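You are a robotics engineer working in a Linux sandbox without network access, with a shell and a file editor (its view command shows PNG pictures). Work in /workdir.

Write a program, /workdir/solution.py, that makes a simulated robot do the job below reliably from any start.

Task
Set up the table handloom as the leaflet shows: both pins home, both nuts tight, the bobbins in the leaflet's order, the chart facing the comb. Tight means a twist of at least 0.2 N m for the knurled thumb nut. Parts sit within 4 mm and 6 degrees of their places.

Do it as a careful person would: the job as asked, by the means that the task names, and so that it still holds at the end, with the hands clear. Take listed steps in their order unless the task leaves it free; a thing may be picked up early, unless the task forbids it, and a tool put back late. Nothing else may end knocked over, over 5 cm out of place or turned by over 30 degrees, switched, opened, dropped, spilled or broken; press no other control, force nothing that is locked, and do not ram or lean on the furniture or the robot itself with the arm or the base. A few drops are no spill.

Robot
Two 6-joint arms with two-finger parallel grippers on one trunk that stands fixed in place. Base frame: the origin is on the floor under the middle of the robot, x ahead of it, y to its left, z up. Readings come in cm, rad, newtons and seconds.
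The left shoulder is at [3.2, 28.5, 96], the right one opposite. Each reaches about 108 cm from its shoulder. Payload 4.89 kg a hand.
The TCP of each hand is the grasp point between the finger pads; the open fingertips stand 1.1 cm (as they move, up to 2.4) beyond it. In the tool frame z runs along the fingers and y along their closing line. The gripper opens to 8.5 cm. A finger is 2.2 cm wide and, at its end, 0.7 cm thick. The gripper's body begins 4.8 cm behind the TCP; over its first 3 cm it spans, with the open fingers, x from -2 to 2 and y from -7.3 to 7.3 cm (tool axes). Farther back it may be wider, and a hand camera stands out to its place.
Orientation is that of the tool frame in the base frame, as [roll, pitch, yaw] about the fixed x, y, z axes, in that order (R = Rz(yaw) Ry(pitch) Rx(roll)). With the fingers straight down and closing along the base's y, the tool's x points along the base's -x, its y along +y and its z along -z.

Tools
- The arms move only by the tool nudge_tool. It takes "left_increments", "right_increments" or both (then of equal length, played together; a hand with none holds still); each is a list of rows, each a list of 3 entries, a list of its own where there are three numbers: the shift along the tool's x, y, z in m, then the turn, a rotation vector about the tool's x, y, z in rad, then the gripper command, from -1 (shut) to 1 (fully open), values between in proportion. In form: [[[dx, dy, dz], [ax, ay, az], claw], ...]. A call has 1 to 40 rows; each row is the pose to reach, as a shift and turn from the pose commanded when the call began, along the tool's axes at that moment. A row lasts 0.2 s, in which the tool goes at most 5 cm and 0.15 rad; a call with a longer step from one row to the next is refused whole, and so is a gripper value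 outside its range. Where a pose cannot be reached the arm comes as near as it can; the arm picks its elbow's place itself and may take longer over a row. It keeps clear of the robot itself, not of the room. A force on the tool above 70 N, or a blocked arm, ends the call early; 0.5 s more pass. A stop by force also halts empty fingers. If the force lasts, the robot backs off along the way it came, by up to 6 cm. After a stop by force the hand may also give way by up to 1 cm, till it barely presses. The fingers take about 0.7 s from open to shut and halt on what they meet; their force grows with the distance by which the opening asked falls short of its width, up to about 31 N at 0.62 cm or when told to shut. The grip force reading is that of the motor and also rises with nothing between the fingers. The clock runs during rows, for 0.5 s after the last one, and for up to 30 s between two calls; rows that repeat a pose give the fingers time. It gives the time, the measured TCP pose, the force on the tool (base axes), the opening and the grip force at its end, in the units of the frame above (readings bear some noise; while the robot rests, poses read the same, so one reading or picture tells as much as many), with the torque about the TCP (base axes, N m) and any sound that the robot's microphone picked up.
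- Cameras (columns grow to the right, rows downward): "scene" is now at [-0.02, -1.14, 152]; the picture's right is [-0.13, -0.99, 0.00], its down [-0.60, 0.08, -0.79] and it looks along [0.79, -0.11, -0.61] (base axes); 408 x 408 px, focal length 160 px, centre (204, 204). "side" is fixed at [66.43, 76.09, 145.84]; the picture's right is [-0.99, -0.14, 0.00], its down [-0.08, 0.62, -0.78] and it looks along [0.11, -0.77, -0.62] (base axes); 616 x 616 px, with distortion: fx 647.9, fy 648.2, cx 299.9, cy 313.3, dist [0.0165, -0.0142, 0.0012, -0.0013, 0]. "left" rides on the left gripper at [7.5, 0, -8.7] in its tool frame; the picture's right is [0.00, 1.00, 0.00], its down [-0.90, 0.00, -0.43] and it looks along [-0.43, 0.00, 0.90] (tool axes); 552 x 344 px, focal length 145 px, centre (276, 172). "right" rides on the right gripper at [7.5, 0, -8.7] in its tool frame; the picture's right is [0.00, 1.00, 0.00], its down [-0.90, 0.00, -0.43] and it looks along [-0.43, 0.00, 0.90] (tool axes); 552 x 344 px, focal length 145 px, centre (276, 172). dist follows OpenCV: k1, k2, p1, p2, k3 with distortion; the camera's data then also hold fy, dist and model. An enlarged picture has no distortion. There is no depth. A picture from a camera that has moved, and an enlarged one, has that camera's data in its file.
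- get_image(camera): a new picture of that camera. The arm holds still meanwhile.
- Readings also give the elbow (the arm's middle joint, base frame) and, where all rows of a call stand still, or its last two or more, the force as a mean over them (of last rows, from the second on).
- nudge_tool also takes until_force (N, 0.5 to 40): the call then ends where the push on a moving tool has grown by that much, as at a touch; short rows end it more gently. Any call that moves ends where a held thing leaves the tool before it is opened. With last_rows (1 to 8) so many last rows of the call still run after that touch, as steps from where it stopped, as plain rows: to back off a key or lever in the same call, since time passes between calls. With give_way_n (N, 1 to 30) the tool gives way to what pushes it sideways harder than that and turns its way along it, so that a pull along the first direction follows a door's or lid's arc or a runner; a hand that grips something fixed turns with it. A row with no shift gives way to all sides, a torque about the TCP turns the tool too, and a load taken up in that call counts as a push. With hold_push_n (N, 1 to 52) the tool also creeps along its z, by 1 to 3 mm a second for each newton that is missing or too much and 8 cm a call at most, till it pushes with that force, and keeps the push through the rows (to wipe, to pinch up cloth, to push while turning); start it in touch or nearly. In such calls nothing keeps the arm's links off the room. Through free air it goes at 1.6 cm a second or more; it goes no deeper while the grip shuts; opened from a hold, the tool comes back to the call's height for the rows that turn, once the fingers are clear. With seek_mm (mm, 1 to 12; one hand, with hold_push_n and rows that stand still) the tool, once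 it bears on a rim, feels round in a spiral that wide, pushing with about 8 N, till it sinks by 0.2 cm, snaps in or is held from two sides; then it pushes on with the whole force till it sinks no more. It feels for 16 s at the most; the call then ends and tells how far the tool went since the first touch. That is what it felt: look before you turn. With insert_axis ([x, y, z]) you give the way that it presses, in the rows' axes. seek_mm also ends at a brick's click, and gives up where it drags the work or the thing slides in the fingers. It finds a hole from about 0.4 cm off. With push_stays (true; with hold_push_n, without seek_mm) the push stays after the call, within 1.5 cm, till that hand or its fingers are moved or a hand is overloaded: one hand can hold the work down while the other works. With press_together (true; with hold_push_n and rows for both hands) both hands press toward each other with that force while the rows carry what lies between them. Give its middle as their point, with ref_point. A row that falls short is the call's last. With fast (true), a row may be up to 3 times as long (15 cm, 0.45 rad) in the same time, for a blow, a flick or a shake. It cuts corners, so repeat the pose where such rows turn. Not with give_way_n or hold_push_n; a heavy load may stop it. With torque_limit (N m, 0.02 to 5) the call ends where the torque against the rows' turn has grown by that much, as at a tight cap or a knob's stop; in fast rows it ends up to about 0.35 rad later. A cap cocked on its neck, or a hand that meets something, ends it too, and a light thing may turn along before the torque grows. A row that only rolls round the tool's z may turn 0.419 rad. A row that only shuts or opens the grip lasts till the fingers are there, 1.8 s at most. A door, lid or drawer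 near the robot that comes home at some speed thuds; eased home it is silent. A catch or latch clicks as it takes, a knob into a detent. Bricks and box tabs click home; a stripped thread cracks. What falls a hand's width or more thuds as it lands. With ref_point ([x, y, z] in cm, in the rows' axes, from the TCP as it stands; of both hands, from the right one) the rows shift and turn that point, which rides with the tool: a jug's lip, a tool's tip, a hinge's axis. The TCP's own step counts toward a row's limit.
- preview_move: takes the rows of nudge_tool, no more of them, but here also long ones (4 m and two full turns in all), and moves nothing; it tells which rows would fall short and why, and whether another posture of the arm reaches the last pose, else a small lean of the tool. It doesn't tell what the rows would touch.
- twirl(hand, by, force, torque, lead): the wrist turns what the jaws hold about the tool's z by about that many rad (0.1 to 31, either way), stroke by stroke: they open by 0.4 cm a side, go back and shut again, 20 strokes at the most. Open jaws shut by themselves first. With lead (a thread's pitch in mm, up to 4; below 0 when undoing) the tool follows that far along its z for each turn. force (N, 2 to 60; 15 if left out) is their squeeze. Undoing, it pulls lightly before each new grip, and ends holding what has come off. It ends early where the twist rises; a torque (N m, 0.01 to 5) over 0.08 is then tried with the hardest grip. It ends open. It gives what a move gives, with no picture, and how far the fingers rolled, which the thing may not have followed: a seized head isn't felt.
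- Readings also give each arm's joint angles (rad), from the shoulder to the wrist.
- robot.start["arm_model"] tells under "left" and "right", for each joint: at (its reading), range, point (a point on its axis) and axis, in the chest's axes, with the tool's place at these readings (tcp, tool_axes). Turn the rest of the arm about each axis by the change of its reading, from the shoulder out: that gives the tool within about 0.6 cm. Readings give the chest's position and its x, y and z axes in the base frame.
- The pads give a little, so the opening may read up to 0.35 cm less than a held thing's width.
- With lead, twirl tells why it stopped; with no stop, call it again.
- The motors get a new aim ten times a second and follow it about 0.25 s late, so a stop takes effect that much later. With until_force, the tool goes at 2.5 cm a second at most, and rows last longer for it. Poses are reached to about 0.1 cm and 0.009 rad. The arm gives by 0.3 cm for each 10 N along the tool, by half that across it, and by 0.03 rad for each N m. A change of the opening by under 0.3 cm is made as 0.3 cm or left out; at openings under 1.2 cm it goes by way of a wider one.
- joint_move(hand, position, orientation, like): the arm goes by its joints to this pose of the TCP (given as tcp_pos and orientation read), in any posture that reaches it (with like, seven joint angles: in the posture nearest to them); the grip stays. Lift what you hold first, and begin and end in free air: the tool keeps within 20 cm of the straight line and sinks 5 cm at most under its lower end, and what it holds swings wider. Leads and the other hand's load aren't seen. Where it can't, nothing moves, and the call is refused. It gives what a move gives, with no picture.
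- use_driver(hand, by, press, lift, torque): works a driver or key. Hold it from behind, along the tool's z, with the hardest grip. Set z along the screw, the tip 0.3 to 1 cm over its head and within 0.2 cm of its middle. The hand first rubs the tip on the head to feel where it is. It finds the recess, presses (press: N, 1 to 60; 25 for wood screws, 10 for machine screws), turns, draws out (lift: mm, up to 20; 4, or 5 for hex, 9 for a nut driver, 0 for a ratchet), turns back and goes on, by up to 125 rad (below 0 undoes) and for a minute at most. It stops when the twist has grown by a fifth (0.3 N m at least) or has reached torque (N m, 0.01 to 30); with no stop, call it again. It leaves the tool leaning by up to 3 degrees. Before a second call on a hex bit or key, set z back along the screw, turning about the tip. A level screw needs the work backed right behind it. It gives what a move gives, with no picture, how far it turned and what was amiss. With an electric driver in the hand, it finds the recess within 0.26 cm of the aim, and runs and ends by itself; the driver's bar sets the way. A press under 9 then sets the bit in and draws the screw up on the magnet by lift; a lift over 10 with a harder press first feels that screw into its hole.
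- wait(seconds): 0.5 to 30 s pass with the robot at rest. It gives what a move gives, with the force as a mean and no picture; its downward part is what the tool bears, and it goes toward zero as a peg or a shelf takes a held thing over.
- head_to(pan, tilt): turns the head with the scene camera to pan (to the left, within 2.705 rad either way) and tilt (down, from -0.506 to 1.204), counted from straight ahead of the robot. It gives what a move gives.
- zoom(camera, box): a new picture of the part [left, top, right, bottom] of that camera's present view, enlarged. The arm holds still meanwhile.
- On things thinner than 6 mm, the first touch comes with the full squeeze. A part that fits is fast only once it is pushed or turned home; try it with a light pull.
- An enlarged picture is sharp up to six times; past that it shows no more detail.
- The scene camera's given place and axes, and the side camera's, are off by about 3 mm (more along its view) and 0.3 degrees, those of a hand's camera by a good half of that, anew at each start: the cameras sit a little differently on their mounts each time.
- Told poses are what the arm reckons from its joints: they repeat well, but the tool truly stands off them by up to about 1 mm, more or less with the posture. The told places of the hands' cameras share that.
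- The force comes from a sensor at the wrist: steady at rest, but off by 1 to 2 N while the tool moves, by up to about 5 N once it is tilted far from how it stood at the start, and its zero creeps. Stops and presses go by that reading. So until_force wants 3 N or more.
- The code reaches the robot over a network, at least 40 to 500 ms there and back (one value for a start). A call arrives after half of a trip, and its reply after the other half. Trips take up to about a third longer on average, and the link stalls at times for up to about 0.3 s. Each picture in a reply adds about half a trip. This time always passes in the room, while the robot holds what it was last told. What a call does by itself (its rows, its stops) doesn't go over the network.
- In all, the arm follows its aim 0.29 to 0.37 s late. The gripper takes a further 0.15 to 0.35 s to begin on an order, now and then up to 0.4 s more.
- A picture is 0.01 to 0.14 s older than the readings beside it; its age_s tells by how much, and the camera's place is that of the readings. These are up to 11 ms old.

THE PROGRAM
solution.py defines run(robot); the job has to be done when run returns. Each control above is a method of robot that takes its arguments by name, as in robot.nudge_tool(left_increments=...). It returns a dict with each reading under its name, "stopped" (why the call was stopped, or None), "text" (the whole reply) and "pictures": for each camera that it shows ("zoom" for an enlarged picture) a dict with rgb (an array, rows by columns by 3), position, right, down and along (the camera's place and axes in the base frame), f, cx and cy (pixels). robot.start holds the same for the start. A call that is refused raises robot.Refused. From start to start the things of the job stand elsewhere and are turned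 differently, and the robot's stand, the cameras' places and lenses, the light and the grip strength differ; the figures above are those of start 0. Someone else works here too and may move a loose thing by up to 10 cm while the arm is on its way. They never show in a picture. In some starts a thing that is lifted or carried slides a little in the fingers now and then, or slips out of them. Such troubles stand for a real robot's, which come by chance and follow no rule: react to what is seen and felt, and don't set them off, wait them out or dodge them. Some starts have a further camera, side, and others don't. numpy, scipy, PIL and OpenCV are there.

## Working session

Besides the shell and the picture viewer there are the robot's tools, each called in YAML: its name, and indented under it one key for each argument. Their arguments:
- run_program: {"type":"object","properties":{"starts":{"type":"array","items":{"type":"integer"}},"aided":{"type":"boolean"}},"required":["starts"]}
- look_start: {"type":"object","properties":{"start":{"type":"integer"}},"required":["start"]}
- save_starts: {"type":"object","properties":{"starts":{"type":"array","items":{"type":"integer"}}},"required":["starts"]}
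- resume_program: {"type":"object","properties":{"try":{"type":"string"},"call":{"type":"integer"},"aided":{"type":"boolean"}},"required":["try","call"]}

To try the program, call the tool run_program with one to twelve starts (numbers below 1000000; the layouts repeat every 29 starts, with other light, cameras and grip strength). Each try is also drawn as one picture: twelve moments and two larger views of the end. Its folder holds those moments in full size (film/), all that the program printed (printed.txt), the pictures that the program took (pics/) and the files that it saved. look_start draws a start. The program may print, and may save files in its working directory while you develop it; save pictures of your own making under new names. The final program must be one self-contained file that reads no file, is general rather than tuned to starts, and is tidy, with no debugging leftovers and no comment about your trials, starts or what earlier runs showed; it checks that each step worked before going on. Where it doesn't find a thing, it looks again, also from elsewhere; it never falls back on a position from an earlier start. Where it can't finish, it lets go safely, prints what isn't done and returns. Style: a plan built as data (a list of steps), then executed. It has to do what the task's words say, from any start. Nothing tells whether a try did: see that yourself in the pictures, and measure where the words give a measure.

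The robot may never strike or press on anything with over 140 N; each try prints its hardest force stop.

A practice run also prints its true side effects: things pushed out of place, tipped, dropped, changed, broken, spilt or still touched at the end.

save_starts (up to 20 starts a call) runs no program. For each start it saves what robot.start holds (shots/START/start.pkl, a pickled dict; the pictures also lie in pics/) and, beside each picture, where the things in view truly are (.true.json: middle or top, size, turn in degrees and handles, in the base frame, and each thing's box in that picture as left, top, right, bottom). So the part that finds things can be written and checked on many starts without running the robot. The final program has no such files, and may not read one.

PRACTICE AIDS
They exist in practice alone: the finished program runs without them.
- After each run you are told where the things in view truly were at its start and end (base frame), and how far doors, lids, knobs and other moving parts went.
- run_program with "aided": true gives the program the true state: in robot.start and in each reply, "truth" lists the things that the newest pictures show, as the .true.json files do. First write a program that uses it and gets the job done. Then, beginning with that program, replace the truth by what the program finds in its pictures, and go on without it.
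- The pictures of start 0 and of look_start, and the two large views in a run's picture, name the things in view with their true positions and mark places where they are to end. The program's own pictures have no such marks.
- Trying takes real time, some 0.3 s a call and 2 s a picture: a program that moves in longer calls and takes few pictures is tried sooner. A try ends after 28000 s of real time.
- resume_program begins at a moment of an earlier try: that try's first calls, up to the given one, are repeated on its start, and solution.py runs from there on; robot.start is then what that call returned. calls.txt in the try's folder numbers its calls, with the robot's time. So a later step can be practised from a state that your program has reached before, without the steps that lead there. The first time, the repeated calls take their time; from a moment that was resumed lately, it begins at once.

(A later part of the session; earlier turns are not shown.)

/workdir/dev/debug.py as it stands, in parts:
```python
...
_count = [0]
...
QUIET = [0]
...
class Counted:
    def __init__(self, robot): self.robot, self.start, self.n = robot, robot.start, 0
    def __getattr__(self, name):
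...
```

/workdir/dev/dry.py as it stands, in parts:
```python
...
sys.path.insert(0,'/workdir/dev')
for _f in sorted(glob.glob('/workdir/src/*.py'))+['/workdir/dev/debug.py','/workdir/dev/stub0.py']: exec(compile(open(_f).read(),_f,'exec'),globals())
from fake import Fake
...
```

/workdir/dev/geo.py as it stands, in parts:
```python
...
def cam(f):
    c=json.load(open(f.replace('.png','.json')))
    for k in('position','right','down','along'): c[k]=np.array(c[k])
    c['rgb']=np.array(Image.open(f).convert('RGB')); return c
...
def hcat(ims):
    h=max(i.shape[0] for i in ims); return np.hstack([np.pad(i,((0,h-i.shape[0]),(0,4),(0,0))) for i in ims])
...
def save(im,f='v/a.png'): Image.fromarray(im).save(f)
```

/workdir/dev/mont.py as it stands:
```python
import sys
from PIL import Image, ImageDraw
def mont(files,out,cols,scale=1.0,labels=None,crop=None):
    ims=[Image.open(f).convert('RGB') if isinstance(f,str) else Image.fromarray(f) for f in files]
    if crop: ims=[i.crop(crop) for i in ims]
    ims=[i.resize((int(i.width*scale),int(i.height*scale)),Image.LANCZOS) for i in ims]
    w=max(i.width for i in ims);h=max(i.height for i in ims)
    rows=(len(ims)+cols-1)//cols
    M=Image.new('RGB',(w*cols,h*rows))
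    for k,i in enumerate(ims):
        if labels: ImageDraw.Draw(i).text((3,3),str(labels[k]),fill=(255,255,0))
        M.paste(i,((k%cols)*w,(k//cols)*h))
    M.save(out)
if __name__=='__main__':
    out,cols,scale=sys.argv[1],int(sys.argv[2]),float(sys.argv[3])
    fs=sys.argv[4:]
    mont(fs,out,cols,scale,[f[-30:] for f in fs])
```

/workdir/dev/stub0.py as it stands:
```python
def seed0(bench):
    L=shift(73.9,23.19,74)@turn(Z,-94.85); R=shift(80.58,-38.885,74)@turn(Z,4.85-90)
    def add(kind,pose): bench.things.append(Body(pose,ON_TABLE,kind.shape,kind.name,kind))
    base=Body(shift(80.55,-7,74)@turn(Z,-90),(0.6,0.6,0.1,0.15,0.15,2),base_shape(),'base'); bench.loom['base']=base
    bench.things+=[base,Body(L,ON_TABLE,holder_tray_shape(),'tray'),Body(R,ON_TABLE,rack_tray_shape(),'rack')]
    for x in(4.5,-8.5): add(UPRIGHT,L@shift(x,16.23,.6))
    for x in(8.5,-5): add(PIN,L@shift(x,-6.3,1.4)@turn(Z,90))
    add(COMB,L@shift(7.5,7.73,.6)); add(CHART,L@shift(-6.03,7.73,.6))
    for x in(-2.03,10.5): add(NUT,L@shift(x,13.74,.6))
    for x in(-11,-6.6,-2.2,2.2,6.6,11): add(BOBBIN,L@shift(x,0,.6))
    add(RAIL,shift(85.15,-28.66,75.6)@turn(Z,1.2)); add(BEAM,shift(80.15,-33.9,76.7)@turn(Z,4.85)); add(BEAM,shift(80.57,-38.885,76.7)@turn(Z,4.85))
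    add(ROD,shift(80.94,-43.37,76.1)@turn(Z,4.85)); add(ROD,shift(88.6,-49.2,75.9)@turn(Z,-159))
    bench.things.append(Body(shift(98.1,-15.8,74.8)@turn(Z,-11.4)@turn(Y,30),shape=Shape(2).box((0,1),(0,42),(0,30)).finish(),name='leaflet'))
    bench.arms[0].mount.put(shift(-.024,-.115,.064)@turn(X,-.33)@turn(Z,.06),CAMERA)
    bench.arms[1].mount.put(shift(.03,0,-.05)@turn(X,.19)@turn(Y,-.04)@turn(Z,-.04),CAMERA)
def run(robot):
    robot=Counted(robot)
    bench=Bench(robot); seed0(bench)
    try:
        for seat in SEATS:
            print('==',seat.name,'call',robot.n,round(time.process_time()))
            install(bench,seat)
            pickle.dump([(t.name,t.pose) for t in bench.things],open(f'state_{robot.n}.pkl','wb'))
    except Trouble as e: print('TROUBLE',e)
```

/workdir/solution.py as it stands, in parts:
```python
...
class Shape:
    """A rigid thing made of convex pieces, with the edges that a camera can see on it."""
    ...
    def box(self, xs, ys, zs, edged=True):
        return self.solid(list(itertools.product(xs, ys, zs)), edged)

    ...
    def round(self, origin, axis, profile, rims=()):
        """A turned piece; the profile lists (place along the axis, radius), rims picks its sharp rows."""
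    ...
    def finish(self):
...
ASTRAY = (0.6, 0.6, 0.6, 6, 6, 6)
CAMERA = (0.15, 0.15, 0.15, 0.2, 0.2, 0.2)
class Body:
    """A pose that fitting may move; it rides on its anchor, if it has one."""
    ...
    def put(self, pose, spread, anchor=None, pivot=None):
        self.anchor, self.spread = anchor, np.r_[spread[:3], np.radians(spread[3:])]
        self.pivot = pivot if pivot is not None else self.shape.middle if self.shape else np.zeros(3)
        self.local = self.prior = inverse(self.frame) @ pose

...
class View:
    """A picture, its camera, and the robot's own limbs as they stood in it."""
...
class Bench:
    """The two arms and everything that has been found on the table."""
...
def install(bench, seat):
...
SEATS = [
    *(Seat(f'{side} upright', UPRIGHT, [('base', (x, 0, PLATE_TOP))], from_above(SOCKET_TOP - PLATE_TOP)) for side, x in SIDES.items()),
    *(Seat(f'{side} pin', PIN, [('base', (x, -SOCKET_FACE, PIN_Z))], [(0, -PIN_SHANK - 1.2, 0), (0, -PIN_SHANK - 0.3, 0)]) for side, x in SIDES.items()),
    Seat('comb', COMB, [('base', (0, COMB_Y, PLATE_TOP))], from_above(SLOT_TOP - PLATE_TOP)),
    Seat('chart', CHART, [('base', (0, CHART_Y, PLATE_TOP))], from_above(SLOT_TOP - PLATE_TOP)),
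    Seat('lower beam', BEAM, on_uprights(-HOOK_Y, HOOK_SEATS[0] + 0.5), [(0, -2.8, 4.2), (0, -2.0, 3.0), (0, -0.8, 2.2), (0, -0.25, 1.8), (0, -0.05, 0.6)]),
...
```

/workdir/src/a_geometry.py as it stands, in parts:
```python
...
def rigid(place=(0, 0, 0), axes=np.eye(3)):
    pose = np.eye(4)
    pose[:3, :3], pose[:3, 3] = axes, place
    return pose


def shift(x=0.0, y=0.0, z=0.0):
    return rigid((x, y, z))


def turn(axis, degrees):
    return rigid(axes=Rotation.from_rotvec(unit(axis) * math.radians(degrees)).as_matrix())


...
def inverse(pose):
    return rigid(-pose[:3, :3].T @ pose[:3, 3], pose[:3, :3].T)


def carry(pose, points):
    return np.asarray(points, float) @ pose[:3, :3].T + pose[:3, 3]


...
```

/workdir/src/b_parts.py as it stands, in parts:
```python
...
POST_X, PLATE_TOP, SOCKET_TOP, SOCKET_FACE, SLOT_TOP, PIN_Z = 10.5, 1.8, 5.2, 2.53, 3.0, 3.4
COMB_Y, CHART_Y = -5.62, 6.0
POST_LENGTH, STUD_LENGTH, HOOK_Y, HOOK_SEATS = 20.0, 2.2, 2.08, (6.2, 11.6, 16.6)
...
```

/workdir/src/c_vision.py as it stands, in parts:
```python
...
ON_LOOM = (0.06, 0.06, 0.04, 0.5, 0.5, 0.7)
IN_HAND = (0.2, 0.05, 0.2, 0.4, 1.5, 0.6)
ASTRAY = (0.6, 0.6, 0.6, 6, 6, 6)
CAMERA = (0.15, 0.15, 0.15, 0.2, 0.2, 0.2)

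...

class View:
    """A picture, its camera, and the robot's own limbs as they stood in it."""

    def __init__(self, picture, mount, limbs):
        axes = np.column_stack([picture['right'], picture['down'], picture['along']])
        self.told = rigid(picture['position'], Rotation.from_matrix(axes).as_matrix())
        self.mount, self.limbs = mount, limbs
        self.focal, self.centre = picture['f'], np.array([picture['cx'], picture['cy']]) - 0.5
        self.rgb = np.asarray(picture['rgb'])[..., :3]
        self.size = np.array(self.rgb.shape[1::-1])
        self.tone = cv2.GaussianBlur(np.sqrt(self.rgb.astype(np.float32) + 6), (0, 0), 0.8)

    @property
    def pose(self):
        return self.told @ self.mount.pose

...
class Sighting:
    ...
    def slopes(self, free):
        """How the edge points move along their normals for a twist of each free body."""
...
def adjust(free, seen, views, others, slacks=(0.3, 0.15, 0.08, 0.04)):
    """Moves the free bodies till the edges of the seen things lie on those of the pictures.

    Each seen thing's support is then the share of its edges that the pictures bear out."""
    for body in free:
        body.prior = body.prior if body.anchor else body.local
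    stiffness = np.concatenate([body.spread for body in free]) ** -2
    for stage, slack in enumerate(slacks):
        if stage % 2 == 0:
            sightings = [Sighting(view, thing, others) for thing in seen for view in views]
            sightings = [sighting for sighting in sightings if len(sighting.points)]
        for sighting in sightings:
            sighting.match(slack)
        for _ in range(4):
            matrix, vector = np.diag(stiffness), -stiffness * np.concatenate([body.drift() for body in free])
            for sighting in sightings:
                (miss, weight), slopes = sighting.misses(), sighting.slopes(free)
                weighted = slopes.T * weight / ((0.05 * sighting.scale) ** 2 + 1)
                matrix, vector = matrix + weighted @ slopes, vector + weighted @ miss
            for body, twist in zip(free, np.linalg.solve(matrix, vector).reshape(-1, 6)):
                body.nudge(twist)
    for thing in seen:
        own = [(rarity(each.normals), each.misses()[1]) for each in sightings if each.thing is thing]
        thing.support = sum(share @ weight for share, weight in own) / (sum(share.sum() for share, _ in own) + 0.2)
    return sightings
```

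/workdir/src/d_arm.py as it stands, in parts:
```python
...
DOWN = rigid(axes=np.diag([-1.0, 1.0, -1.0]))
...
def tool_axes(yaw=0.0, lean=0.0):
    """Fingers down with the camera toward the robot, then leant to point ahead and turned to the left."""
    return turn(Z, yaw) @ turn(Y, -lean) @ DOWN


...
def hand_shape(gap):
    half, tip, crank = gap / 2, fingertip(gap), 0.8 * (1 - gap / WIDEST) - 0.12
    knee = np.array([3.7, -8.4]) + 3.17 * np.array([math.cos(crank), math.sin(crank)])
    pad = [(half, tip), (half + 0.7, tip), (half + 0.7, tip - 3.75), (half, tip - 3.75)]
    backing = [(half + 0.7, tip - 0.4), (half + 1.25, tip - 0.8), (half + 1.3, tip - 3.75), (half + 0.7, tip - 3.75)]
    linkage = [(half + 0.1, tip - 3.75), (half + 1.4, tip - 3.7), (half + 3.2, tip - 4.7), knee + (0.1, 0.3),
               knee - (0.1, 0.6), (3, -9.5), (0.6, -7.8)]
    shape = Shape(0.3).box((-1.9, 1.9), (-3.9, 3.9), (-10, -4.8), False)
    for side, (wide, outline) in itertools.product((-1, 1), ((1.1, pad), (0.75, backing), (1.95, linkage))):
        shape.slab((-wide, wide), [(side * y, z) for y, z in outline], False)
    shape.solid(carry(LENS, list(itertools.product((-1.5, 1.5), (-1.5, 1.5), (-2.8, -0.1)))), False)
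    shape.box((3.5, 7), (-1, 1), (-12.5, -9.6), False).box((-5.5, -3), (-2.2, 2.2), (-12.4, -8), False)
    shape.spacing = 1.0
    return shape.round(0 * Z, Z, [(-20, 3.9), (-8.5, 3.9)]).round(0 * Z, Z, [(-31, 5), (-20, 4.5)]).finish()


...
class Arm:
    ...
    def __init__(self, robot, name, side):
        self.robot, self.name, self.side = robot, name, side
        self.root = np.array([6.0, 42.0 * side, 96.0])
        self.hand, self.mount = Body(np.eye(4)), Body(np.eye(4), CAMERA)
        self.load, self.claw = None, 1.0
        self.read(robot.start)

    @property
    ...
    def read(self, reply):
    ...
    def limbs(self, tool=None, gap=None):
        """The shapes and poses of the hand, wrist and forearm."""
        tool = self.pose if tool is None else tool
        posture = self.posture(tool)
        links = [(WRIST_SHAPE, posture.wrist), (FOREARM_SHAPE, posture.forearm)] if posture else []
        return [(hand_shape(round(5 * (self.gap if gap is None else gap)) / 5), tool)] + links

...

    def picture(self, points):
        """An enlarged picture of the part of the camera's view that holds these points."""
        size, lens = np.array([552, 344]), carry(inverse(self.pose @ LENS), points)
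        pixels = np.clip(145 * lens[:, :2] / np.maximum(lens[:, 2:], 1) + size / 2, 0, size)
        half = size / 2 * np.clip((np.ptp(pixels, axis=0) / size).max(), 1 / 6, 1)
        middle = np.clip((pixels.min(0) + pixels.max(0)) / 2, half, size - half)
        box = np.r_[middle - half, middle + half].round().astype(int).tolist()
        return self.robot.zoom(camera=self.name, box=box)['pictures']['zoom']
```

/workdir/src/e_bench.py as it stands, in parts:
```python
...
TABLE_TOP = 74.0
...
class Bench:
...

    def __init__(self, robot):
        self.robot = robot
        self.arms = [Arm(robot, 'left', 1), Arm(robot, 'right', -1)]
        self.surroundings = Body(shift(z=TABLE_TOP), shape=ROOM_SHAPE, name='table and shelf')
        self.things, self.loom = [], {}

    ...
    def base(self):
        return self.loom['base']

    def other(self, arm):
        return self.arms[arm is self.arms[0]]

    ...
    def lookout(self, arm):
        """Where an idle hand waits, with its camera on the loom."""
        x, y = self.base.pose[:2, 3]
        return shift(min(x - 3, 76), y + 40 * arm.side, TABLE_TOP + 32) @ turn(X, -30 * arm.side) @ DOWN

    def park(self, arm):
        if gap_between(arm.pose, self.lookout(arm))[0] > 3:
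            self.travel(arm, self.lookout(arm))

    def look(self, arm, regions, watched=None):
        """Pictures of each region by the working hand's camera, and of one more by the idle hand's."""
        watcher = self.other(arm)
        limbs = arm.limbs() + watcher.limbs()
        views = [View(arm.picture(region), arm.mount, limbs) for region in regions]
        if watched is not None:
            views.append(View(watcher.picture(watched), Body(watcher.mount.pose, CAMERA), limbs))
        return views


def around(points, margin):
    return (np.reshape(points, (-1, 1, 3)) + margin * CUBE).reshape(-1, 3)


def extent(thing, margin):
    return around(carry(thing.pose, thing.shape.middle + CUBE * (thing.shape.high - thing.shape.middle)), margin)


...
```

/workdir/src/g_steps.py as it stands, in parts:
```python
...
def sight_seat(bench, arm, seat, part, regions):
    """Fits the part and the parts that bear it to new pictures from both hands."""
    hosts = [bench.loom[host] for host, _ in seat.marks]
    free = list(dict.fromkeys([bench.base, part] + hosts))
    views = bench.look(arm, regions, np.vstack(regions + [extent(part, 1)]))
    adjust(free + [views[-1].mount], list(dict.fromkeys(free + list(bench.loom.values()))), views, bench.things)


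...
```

View /workdir/v/a.png

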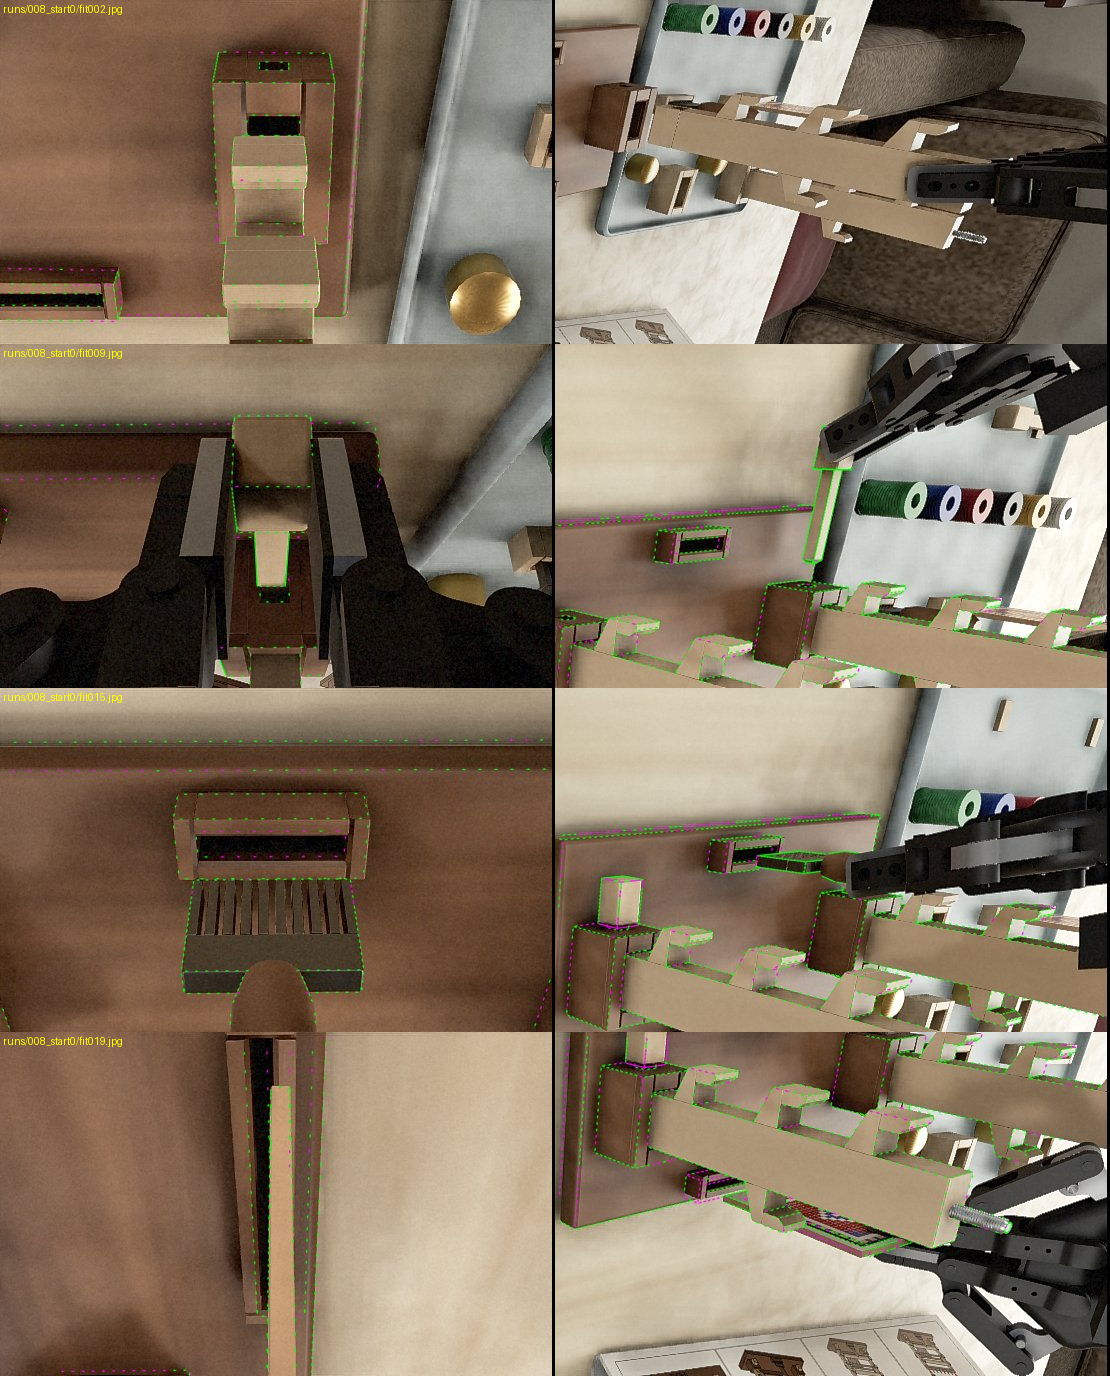

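```bash
cd /workdir && python3 - <<'E'
import sys
sys.path.insert(0,'dev')
from geo import *
import glob
fs=sorted(glob.glob('runs/008_start0/pics/*zoom.png'))[-4:]
a=np.array(Image.open('runs/008_start0/fit018.jpg'))[:,180:400];b=np.array(Image.open('runs/008_start0/fit019.jpg'))[:,180:400]
up=lambda i:cv2.resize(i,None,fx=2.2,fy=2.2,interpolation=cv2.INTER_CUBIC)
c=cam(fs[2]); print(c['position'],c['right'],c['f'],c['cx'])
save(hcat([up(a),up(b),up((255*(c['rgb'][:,180:400]/255)**.5).astype(np.uint8))]))
E
```

```text
[86.76  4.12 92.62] [ 1.     -0.0067 -0.0017] 682.2 278.4
```

View /workdir/v/a.png

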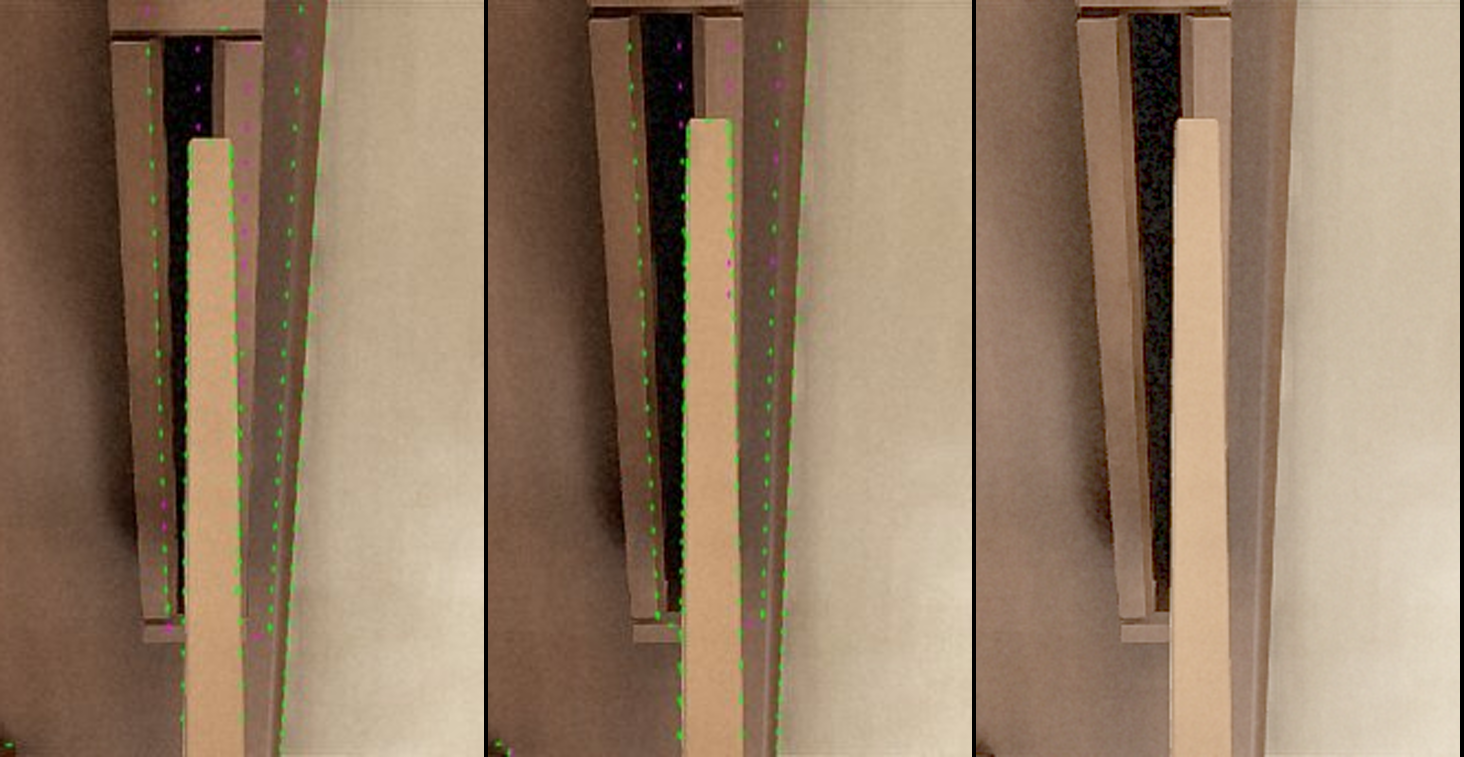

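```bash
cd /workdir && df -h . | tail -1 && du -sh runs/008_start0 && sed -i 's/COMB_Y, CHART_Y = -5.62, 6.0/COMB_Y, CHART_Y = -5.62, 5.62/' src/b_parts.py && sed -i 's/(-1.5, 1.5), (-2.8, -0.1))/(-1.5, 1.5), (-2.8, -0.6))/' src/d_arm.py && cat >> dev/debug.py <<'E'
BENCH = [None]; PICS = [0]
_binit = Bench.__init__
def _bi(self, robot): _binit(self, robot); BENCH[0] = self
Bench.__init__ = _bi
_vinit = View.__init__
def _vi(self, picture, *a):
    _vinit(self, picture, *a); self.key = (np.round(picture['position'], 2).tolist(), round(float(picture['f']), 1), round(float(picture['cx']), 1), round(float(picture['cy']), 1))
View.__init__ = _vi
KINDS = {k.name: k for k in globals().copy().values() if isinstance(k, Kind)}
def dump_body(bench, t):
    ref = lambda a: None if a is None else next((arm.name for arm in bench.arms if arm.hand is a), None) or bench.things.index(a)
    return dict(name=t.name, kind=t.kind and t.kind.name, local=t.local, prior=t.prior, anchor=ref(t.anchor), spread=t.spread, pivot=t.pivot,
                extra={k: v for k, v in vars(t).items() if k not in ('name', 'kind', 'local', 'prior', 'anchor', 'spread', 'pivot', 'shape')})
def snapshot(bench):
    return dict(things=[dump_body(bench, t) for t in bench.things], loom={k: bench.things.index(t) for k, t in bench.loom.items()},
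                arms=[dict(pose=a.pose, gap=a.gap, claw=a.claw, mount=a.mount.pose, load=a.load and bench.things.index(a.load)) for a in bench.arms],
                extra={k: v for k, v in vars(bench).items() if k in ('colours', 'order')})
def other_shape(name):
    return {'base': base_shape, 'tray': holder_tray_shape, 'rack': rack_tray_shape, 'leaflet': lambda: Shape(2).box((0,1),(0,42),(0,30)).finish()}[name]()
def restore(bench, s, poses=False):
    bench.things = [Body(np.eye(4), ASTRAY, KINDS[d['kind']].shape if d['kind'] else other_shape(d['name']), d['name'], KINDS.get(d['kind'])) for d in s['things']]
    for t, d in zip(bench.things, s['things']):
        t.local, t.prior, t.spread, t.pivot = d['local'], d['prior'], d['spread'], d['pivot']; vars(t).update(d['extra'])
        a = d['anchor']; t.anchor = None if a is None else bench.arms[a == 'right'].hand if isinstance(a, str) else bench.things[a]
    bench.loom = {k: bench.things[i] for k, i in s['loom'].items()}; vars(bench).update(s['extra'])
    for a, d in zip(bench.arms, s['arms']):
        a.claw = d['claw']; a.mount.put(d['mount'], CAMERA); a.load = None if d['load'] is None else bench.things[d['load']]
        if poses: a.hand.local, a.gap = d['pose'], d['gap']
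_adjust2 = adjust
def adjust(free, seen, views, others, *a, **k):
    bench = BENCH[0]
    if not QUIET[0] and bench and all(t in bench.things for t in seen) and not os.environ.get('NOPIC'):
        s = snapshot(bench); s.update(free=[bench.things.index(t) for t in free if t in bench.things], seen=[bench.things.index(t) for t in seen],
            views=[(v.key, v.mount.pose, v.mount in free) for v in views])
        pickle.dump(s, open(f'fit{_count[0]+1:03d}.pkl', 'wb'))
    return _adjust2(free, seen, views, others, *a, **k)
E
python3 - <<'E'
s=open('/workdir/dev/stub0.py').read()
a=s.index('def run(robot):')
s=s[:a]+'''RESUME=None
def run(robot):
    robot=Counted(robot)
    bench=Bench(robot); seed0(bench)
    if RESUME: restore(bench,RESUME)
    try:
        for seat in SEATS:
            if seat.name in bench.loom: continue
            print('==',seat.name,'call',robot.n,round(time.process_time()))
            pickle.dump(snapshot(bench),open(f'state_{robot.n}.pkl','wb'))
            install(bench,seat)
    except Trouble as e: print('TROUBLE',e)
    pickle.dump(snapshot(bench),open(f'state_{robot.n}.pkl','wb')); print('end call',robot.n)
'''
open('/workdir/dev/stub0.py','w').write(s)
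E
cat > dev/build.py <<'E'
# build.py [extra files...] [-r state.pkl]
import sys,glob,base64
args=sys.argv[1:]; tail=''
if '-r' in args:
    i=args.index('-r'); tail=f"\nimport base64\nRESUME=pickle.loads(base64.b64decode({base64.b64encode(open(args[i+1],'rb').read())!r}))\n"; del args[i:i+2]
open('/workdir/solution.py','w').write(''.join(open(f).read() for f in sorted(glob.glob('/workdir/src/*.py'))+args)+tail)
E
python3 dev/build.py dev/debug.py dev/stub0.py
```

```text
/dev/vda        252G  1.6G   80G   2% /
16M	runs/008_start0
```

run_program:
  starts: [0]
  aided: true

```text
start 0: the program ran to its end; ended at 190 s after 93 calls; force stops 0; side effects: table loom chart is still touched; picture: runs/009_start0/film.png
truly, at the start (base frame, cm): loom base middle [80.5, -7.0, 76.6], turned -90.0 degrees; locking pin middle [68.1, 30.1, 75.4], turned -5.0 degrees; loom upright middle [89.7, 17.3, 85.7], turned -95.0 degrees; locking pin middle [67.0, 16.7, 75.4], turned -5.0 degrees; loom upright middle [90.7, 30.3, 85.7], turned -95.0 degrees; warp beam middle [80.1, -33.9, 76.7], turned 5.0 degrees; warp beam middle [80.5, -38.9, 76.7], turned 5.0 degrees; head rail middle [85.1, -28.7, 77.4], turned 1.0 degrees; heddle rod middle [88.6, -49.2, 75.9], turned -159.0 degrees; red wool bobbin middle [73.7, 20.9, 76.4], turned -95.0 degrees; blue wool bobbin middle [73.3, 16.6, 76.4], turned -95.0 degrees; yellow wool bobbin middle [74.4, 29.7, 76.4], turned -95.0 degrees; cream wool bobbin middle [74.8, 34.1, 76.4], turned -95.0 degrees; green wool bobbin middle [73.0, 12.2, 76.4], turned -95.0 degrees; black wool bobbin middle [74.1, 25.3, 76.4], turned -95.0 degrees; carpet chart middle [82.0, 28.5, 79.6], turned -95.0 degrees
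truly, at the end (base frame, cm): loom base middle [80.5, -7.0, 76.6], turned -90.0 degrees; locking pin middle [79.6, -17.5, 77.3], turned -90.0 degrees; loom upright middle [80.5, 3.5, 86.9], turned -89.0 degrees; locking pin middle [79.6, 3.4, 77.3], turned -90.0 degrees; loom upright middle [80.5, -17.5, 86.9], turned -89.0 degrees; warp beam middle [80.1, -33.9, 76.7], turned 5.0 degrees; warp beam middle [80.5, -38.9, 76.7], turned 5.0 degrees; head rail middle [85.1, -28.7, 77.4], turned 1.0 degrees; heddle rod middle [88.6, -49.2, 75.9], turned -159.0 degrees; red wool bobbin middle [73.7, 20.9, 76.4], turned -95.0 degrees; blue wool bobbin middle [73.3, 16.6, 76.4], turned -95.0 degrees; yellow wool bobbin middle [74.4, 29.7, 76.4], turned -95.0 degrees; cream wool bobbin middle [74.8, 34.1, 76.4], turned -95.0 degrees; green wool bobbin middle [73.0, 12.2, 76.4], turned -95.0 degrees; black wool bobbin middle [74.1, 25.3, 76.4], turned -95.0 degrees; carpet chart middle [86.2, -7.0, 82.0], turned -90.0 degrees
01 -0.02  0.01][-0.3 -0.2  0.1]; cam 0.00 d[-0.   -0.07 -0.09][ 0.   0.2 -0.2]
misplaced 0.06721651510828464
== right pin call 46 3
  fit10 pin 0.72 d[-0.07 -0.12  0.  ][ 0.3 -0.1  0.1]
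  t106.1 left -> [67.78 26.17 77.46][-180.    30.3  -94.7] err[-0.03  0.01  0.02] F[-0.4  0.   1.8] M[-0.15 -0.06  0.01] gap3.0 
  fit11 base 0.54 d[ 0.05  0.01 -0.15][ 0.   0.1 -0.1]; pin 0.76 d[-0.02  0.09  0.02][ 0.   0.3 -0.5]; cam 0.00 d[-0.04 -0.13 -0.01][-0.   0.1  0. ]
  t122.4 left -> [ 75.66 -17.54  79.54][-179.6   30.5 -179.4] err[-0.03  0.01 -0.02] F[-0.6 -0.1  1.4] M[-0.01  0.02  0.02] gap1.59 
short -0.08512200873744523
  fit12 base 0.56 d[-0.07  0.    0.11][ 0.1  0.  -0. ]; pin 0.63 d[-0.1  -0.05 -0.03][-0.1  0.1 -0.1]; cam 0.00 d[-0.05 -0.18 -0.44][ 0.1 -0.   0.3]
misplaced 0.14165657774127136
== comb call 61 4
  fit13 comb 0.79 d[ 0.03  0.05 -0.05][-0. -0.  0.]
  t139.7 left -> [80.63 15.14 82.4 ][-180.    15.   175.2] err[ 0.04  0.02 -0.02] F[-0.5 -0.6  1. ] M[ 0.06 -0.04  0.03] gap3.0 
  fit14 base 0.54 d[ 0.11 -0.04 -0.07][-0.1  0.1  0.1]; comb 0.76 d[-0.01  0.07  0.07][ 0.  -0.3  0. ]; cam 0.00 d[-0.05 -0.12 -0.01][-0.   0.1  0.1]
  t152.3 left -> [74.59 -7.04 83.5 ][-179.7   14.1 -180. ] err[-0.04 -0.01  0.06] F[-0.6  0.1  2.3] M[-0.01 -0.02  0.01] gap1.59 
short -0.06333441951334876
  fit15 base 0.52 d[ 0.03  0.03 -0.06][ 0.  -0.1 -0.2]; comb 0.69 d[-0.03 -0.   -0.11][ 0.4 -0.4 -0.1]; cam 0.00 d[-0.06 -0.18 -0.16][-0.  -0.   0.3]
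misplaced 0.15762184590138917
== chart call 76 5
  fit16 chart 0.78 d[-0.02 -0.02 -0.01][-0.  -0.1  0.1]
  t170.7 left -> [82.14 29.23 84.41][179.8  30.   85.2] err[-0.03 -0.02 -0.01] F[-0.6 -1.  -0.4] M[ 0.11 -0.06  0.03] gap1.76 
  fit17 base 0.65 d[ 0.07 -0.18 -0.04][-0.1  0.1  0. ]; chart 0.70 d[-0.02  0.15 -0.07][-1.8 -0.2  0.4]; cam 0.00 d[-0.13 -0.01 -0.08][ 0.1 -0.1  0.2]
  fit18 base 0.64 d[ 0.01 -0.02  0.02][-0.   0.1  0. ]; chart 0.64 d[-0.01  0.06 -0.27][-1.7 -0.1 -0.4]; cam 0.00 d[-0.14  0.08 -0.17][ 0.1 -0.1  0.2]
  fit19 base 0.64 d[-0.    0.06  0.03][ 0.   0.1 -0. ]; chart 0.69 d[-0.01 -0.11 -0.12][ 0.6  0.1 -0.2]; cam 0.00 d[-0.07  0.11 -0.15][ 0.2 -0.1  0.3]
  t190.1 left -> [86.33 -6.58 85.93][-179.4   27.1   90.4] err[0.01 0.03 0.87] F[-0.4 -1.6  0.9] M[ 0.26 -0.04  0.01] gap0.41 stopped in row 9 (left hand): the force on the tool changed by as much as was asked; the commanded pose now lies on the row's line, as far along as the tool got
short 0.7495982125621767
TROUBLE the chart did not go in
end call 93
```

```bash
cd /workdir; python3 dev/mont.py v/a.png 1 1.3 runs/009_start0/fit016.jpg runs/009_start0/fit017.jpg runs/009_start0/fit018.jpg; cut -c1-210 runs/009_start0/printed.txt | head -20
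```

```text
== left upright call 0 1
  fit1 upright 0.71 d[ 0.03  0.11 -0.04][ 0.  -0.1  0.5]
  t13.4 left -> [89.34 17.47 94.32][180.   15.1 175.6] err[0.09 0.01 0.07] F[ 0.3 -0.3  1.3] M[0.04 0.1  0.02] gap3.0 
  fit2 base 0.61 d[0.15 0.03 0.02][-0.1  0.   0.8]; upright 0.79 d[-0.07  0.05  0.06][-0.2 -0.  -0.1]; cam 0.00 d[-0.06 -0.05 -0.15][-0.1  0.1 -0.1]
  t25.5 left -> [80.34  3.51 95.45][ 179.9   14.6 -179.1] err[-0.02  0.04  0.12] F[-0.2 -0.4  2.6] M[0.05 0.   0.02] gap1.59 
short 0.0034831191383375426
  fit3 base 0.66 d[-0.18 -0.01  0.07][ 0.1 -0.1 -0.9]; upright 0.77 d[-0.02 -0.02  0.1 ][ 0.1 -0.2 -0.3]; cam 0.00 d[-0.06 -0.11 -0.16][-0.1  0.1  0. ]
misplaced 0.04561738841654488
== right upright call 16 1
  fit4 upright 0.72 d[-0.04  0.06 -0.01][-0.  -0.  -0.3]
  t40.5 left -> [90.05 30.42 94.21][-179.9   30.   174.9] err[ 0.02  0.07 -0.03] F[-0.3 -0.3  1.2] M[0.05 0.04 0.03] gap3.0 
  fit5 base 0.58 d[-0.09 -0.01 -0.11][-0.1  0.2  0.5]; upright 0.74 d[-0.05  0.05  0.04][-0.1 -0.  -0. ]; cam 0.00 d[-0.1   0.13 -0.07][ 0.2  0.2 -0.3]
  t57.0 left -> [ 79.86 -17.48  95.24][-180.    29.6 -179.6] err[ 0.01 -0.04  0.14] F[-0.1 -1.   1.7] M[-0.09  0.12  0.02] gap1.59 
short 0.017040440678286556
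  fit6 base 0.63 d[0.12 0.01 0.06][-0.1 -0.  -0.5]; upright 0.76 d[ 0.03 -0.04 -0.  ][ 0.1 -0.  -0.2]; cam 0.00 d[-0.09 -0.13 -0.24][-0.1  0.   0.1]
misplaced 0.12658297977697516
== left pin call 31 2
  fit7 pin 0.68 d[-0.02 -0.22  0.03][0.2 0.  0.2]
  t73.9 left -> [66.69 12.63 77.5 ][180.   30.2 -94.7] err[0.03 0.02 0.03] F[-0.1  1.   0.3] M[-0.15 -0.04  0.02] gap3.0 
  fit8 base 0.52 d[-0.15 -0.02  0.05][0.  0.  0.2]; pin 0.79 d[-0.11  0.1   0.  ][ 0.  -0.   0.1]; cam 0.00 d[-0.06 -0.12 -0.11][ 0.   0.2 -0. ]
```

View /workdir/v/a.png

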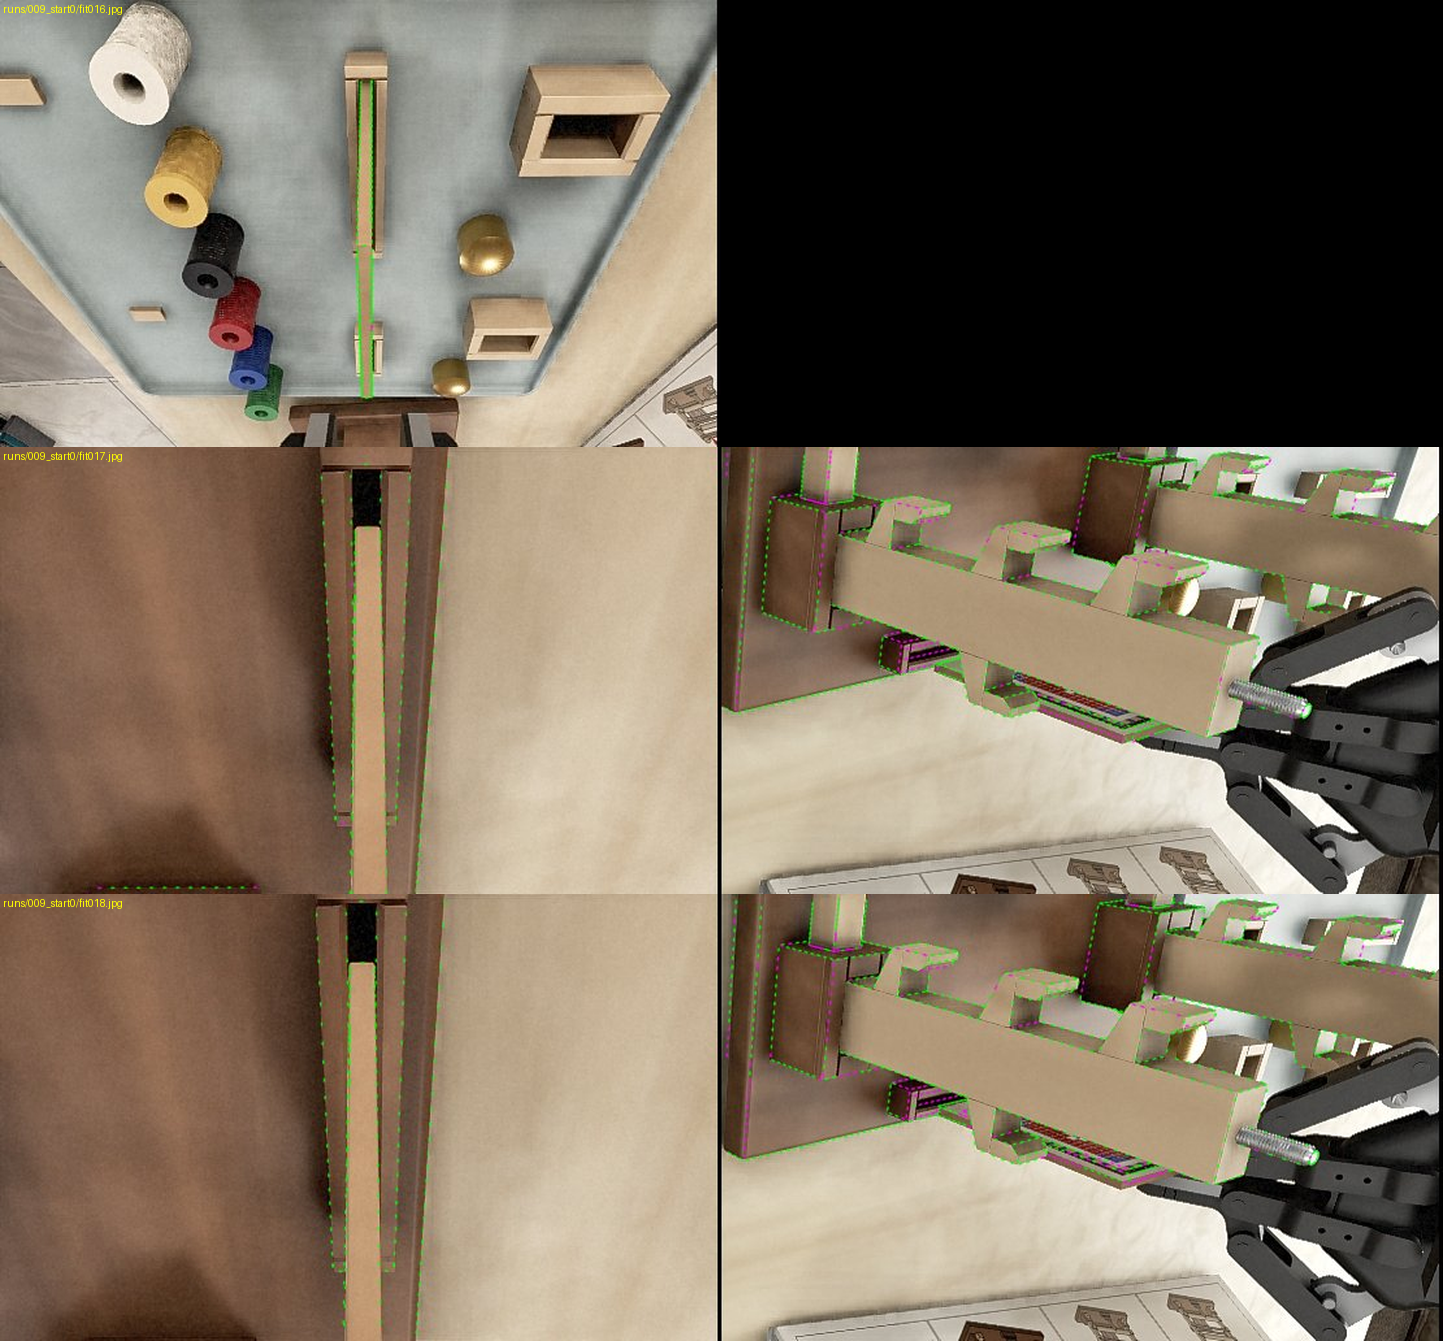

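```bash
cd /workdir && python3 - <<'E'
s=open('src/c_vision.py').read()
s=s.replace('''class View:
    """A picture, its camera, and the robot's own limbs as they stood in it."""

    def __init__(self, picture, mount, limbs):
        axes = np.column_stack([picture['right'], picture['down'], picture['along']])
        self.told = rigid(picture['position'], Rotation.from_matrix(axes).as_matrix())
        self.mount, self.limbs = mount, limbs
''','''def told_pose(picture):
    axes = np.column_stack([picture['right'], picture['down'], picture['along']])
    return rigid(picture['position'], Rotation.from_matrix(axes).as_matrix())


class Camera:
    """A camera on the head or on a hand; its mount is how it truly sits against its told place."""

    def __init__(self, robot, name, spread, carrier=None):
        picture = robot.start['pictures'][name]
        self.robot, self.name, self.focal = robot, name, picture['f']
        self.size = np.array(np.shape(picture['rgb'])[1::-1])
        self.place, self.mount = Body(np.eye(4)), Body(np.eye(4), spread)
        self.place.put(told_pose(picture), spread, carrier)

    def picture(self, points):
        """An enlarged picture of the part of the view that holds these points."""
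        local, middle = carry(inverse(self.place.pose), points), self.size / 2
        pixels = np.clip(self.focal * local[:, :2] / np.maximum(local[:, 2:], 1) + middle, 0, self.size)
        half = middle * np.clip((np.ptp(pixels, axis=0) / self.size).max(), 1 / 6, 1)
        middle = np.clip((pixels.min(0) + pixels.max(0)) / 2, half, self.size - half)
        box = np.r_[middle - half, middle + half].round().astype(int).tolist()
        return self.robot.zoom(camera=self.name, box=box)['pictures']['zoom']


class View:
    """A picture, its camera's mount, and the robot's own limbs as they stood in it."""

    def __init__(self, picture, mount, limbs):
        self.told, self.mount, self.limbs = told_pose(picture), mount, limbs
''')
s=s.replace("weighted = slopes.T * weight / ((0.05 * sighting.scale) ** 2 + 1)","weighted = slopes.T * weight / ((0.1 * sighting.scale) ** 2 + 2)")
s=s.replace("IN_HAND = (0.2, 0.05, 0.2, 0.4, 1.5, 0.6)","IN_HAND = (0.15, 0.05, 0.15, 0.4, 0.8, 0.5)\nSTANDING = (0.3, 0.3, 0.1, 0.12, 0.12, 0.5)")
s=s.replace("CAMERA = (0.15, 0.15, 0.15, 0.2, 0.2, 0.2)","HAND_CAMERA = (0.15, 0.15, 0.15, 0.2, 0.2, 0.2)\nHEAD_CAMERA = (0.4, 0.4, 0.6, 0.35, 0.35, 0.35)")
open('src/c_vision.py','w').write(s)
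s=open('src/d_arm.py').read()
s=s[:s.index("\n    def picture(self, points):")]
s=s.replace('''        self.hand, self.mount = Body(np.eye(4)), Body(np.eye(4), CAMERA)
        self.load, self.claw = None, 1.0
        self.read(robot.start)
''','''        self.hand, self.load, self.claw = Body(np.eye(4)), None, 1.0
        self.read(robot.start)
        self.camera = Camera(robot, name, HAND_CAMERA, self.hand)
''')
open('src/d_arm.py','w').write(s)
s=open('src/e_bench.py').read()
a=s.index('    def look(self, arm, regions, watched=None):'); b=s.index('def around(points, margin):')
s=s[:a]+'''    def limbs(self):
        return [limb for arm in self.arms for limb in arm.limbs()]

    def look(self, arm, regions):
        """Pictures of each region by the working hand's camera."""
        return [View(arm.camera.picture(region), arm.camera.mount, self.limbs()) for region in regions]

    def watch(self, arm, region):
        """Pictures of a region by the idle hand's camera and the head's, with mounts that a fit may shift."""
        return [View(camera.picture(region), Body(camera.mount.pose, HAND_CAMERA), self.limbs())
                for camera in (self.other(arm).camera, self.head)]


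'''+s[b:]
s=s.replace('''        self.surroundings = Body''','''        self.head = Camera(robot, 'scene', HEAD_CAMERA)
        self.surroundings = Body''')
s=s.replace("return shift(min(x - 3, 76), y + 40 * arm.side, TABLE_TOP + 32) @ turn(X, -30 * arm.side) @ DOWN","return shift(x - 17, y + 40 * arm.side, TABLE_TOP + 32) @ turn(X, -30 * arm.side) @ tool_axes(lean=15)")
open('src/e_bench.py','w').write(s)
s=open('src/g_steps.py').read()
s=s.replace('''    views = bench.look(arm, regions, np.vstack(regions + [extent(part, 1)]))
    adjust(free + [views[-1].mount], list(dict.fromkeys(free + list(bench.loom.values()))), views, bench.things)''','''    watched = bench.watch(arm, np.vstack(regions + [extent(part, 1), extent(bench.base, 0)]))
    adjust(free + [view.mount for view in watched], list(dict.fromkeys(free + list(bench.loom.values()))),
           bench.look(arm, regions) + watched, bench.things)''')
open('src/g_steps.py','w').write(s)
s=open('dev/debug.py').read()
s=s.replace("mount=a.mount.pose","mount=a.camera.mount.pose").replace("a.mount.put(d['mount'], CAMERA)","a.camera.mount.put(d['mount'], HAND_CAMERA)")
s=s.replace("    return dict(things=[dump","    return dict(head=bench.head.mount.pose, things=[dump").replace("    for a, d in zip(bench.arms, s['arms']):","    bench.head.mount.put(s.get('head', bench.head.mount.pose), HEAD_CAMERA)\n    for a, d in zip(bench.arms, s['arms']):")
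s=s.replace("    def __init__(self, robot): self.robot, self.start, self.n = robot, robot.start, 0","""    def __init__(self, robot):
        self.robot, self.start, self.n = robot, dict(robot.start), 0
        if 'left' not in (self.start.get('pictures') or {}) or 'scene' not in self.start['pictures']:
            self.start['pictures'] = {c: robot.get_image(camera=c)['pictures'][c] for c in ('left', 'right', 'scene')}; self.n = 3""")
open('dev/debug.py','w').write(s)
s=open('dev/stub0.py').read()
s=s.replace("].mount.put","].camera.mount.put").replace(",CAMERA)",",HAND_CAMERA)").replace("(0.6,0.6,0.1,0.15,0.15,2)","STANDING")
s=s.replace("    try:\n        for seat","""    bench.base.put(bench.base.pose,STANDING)
    for a in bench.arms: bench.park(a)
    v=View(bench.head.picture(around([80,-5,78],35)),bench.head.mount,bench.limbs()); adjust([bench.head.mount],bench.things[:-1],[v],bench.things,(0.8,0.5,0.3,0.15,0.08,0.04))
    try:
        for seat""")
open('dev/stub0.py','w').write(s)
E
python3 dev/build.py dev/debug.py dev/stub0.py -r runs/009_start0/state_76.pkl
```

```text
(no output)
```

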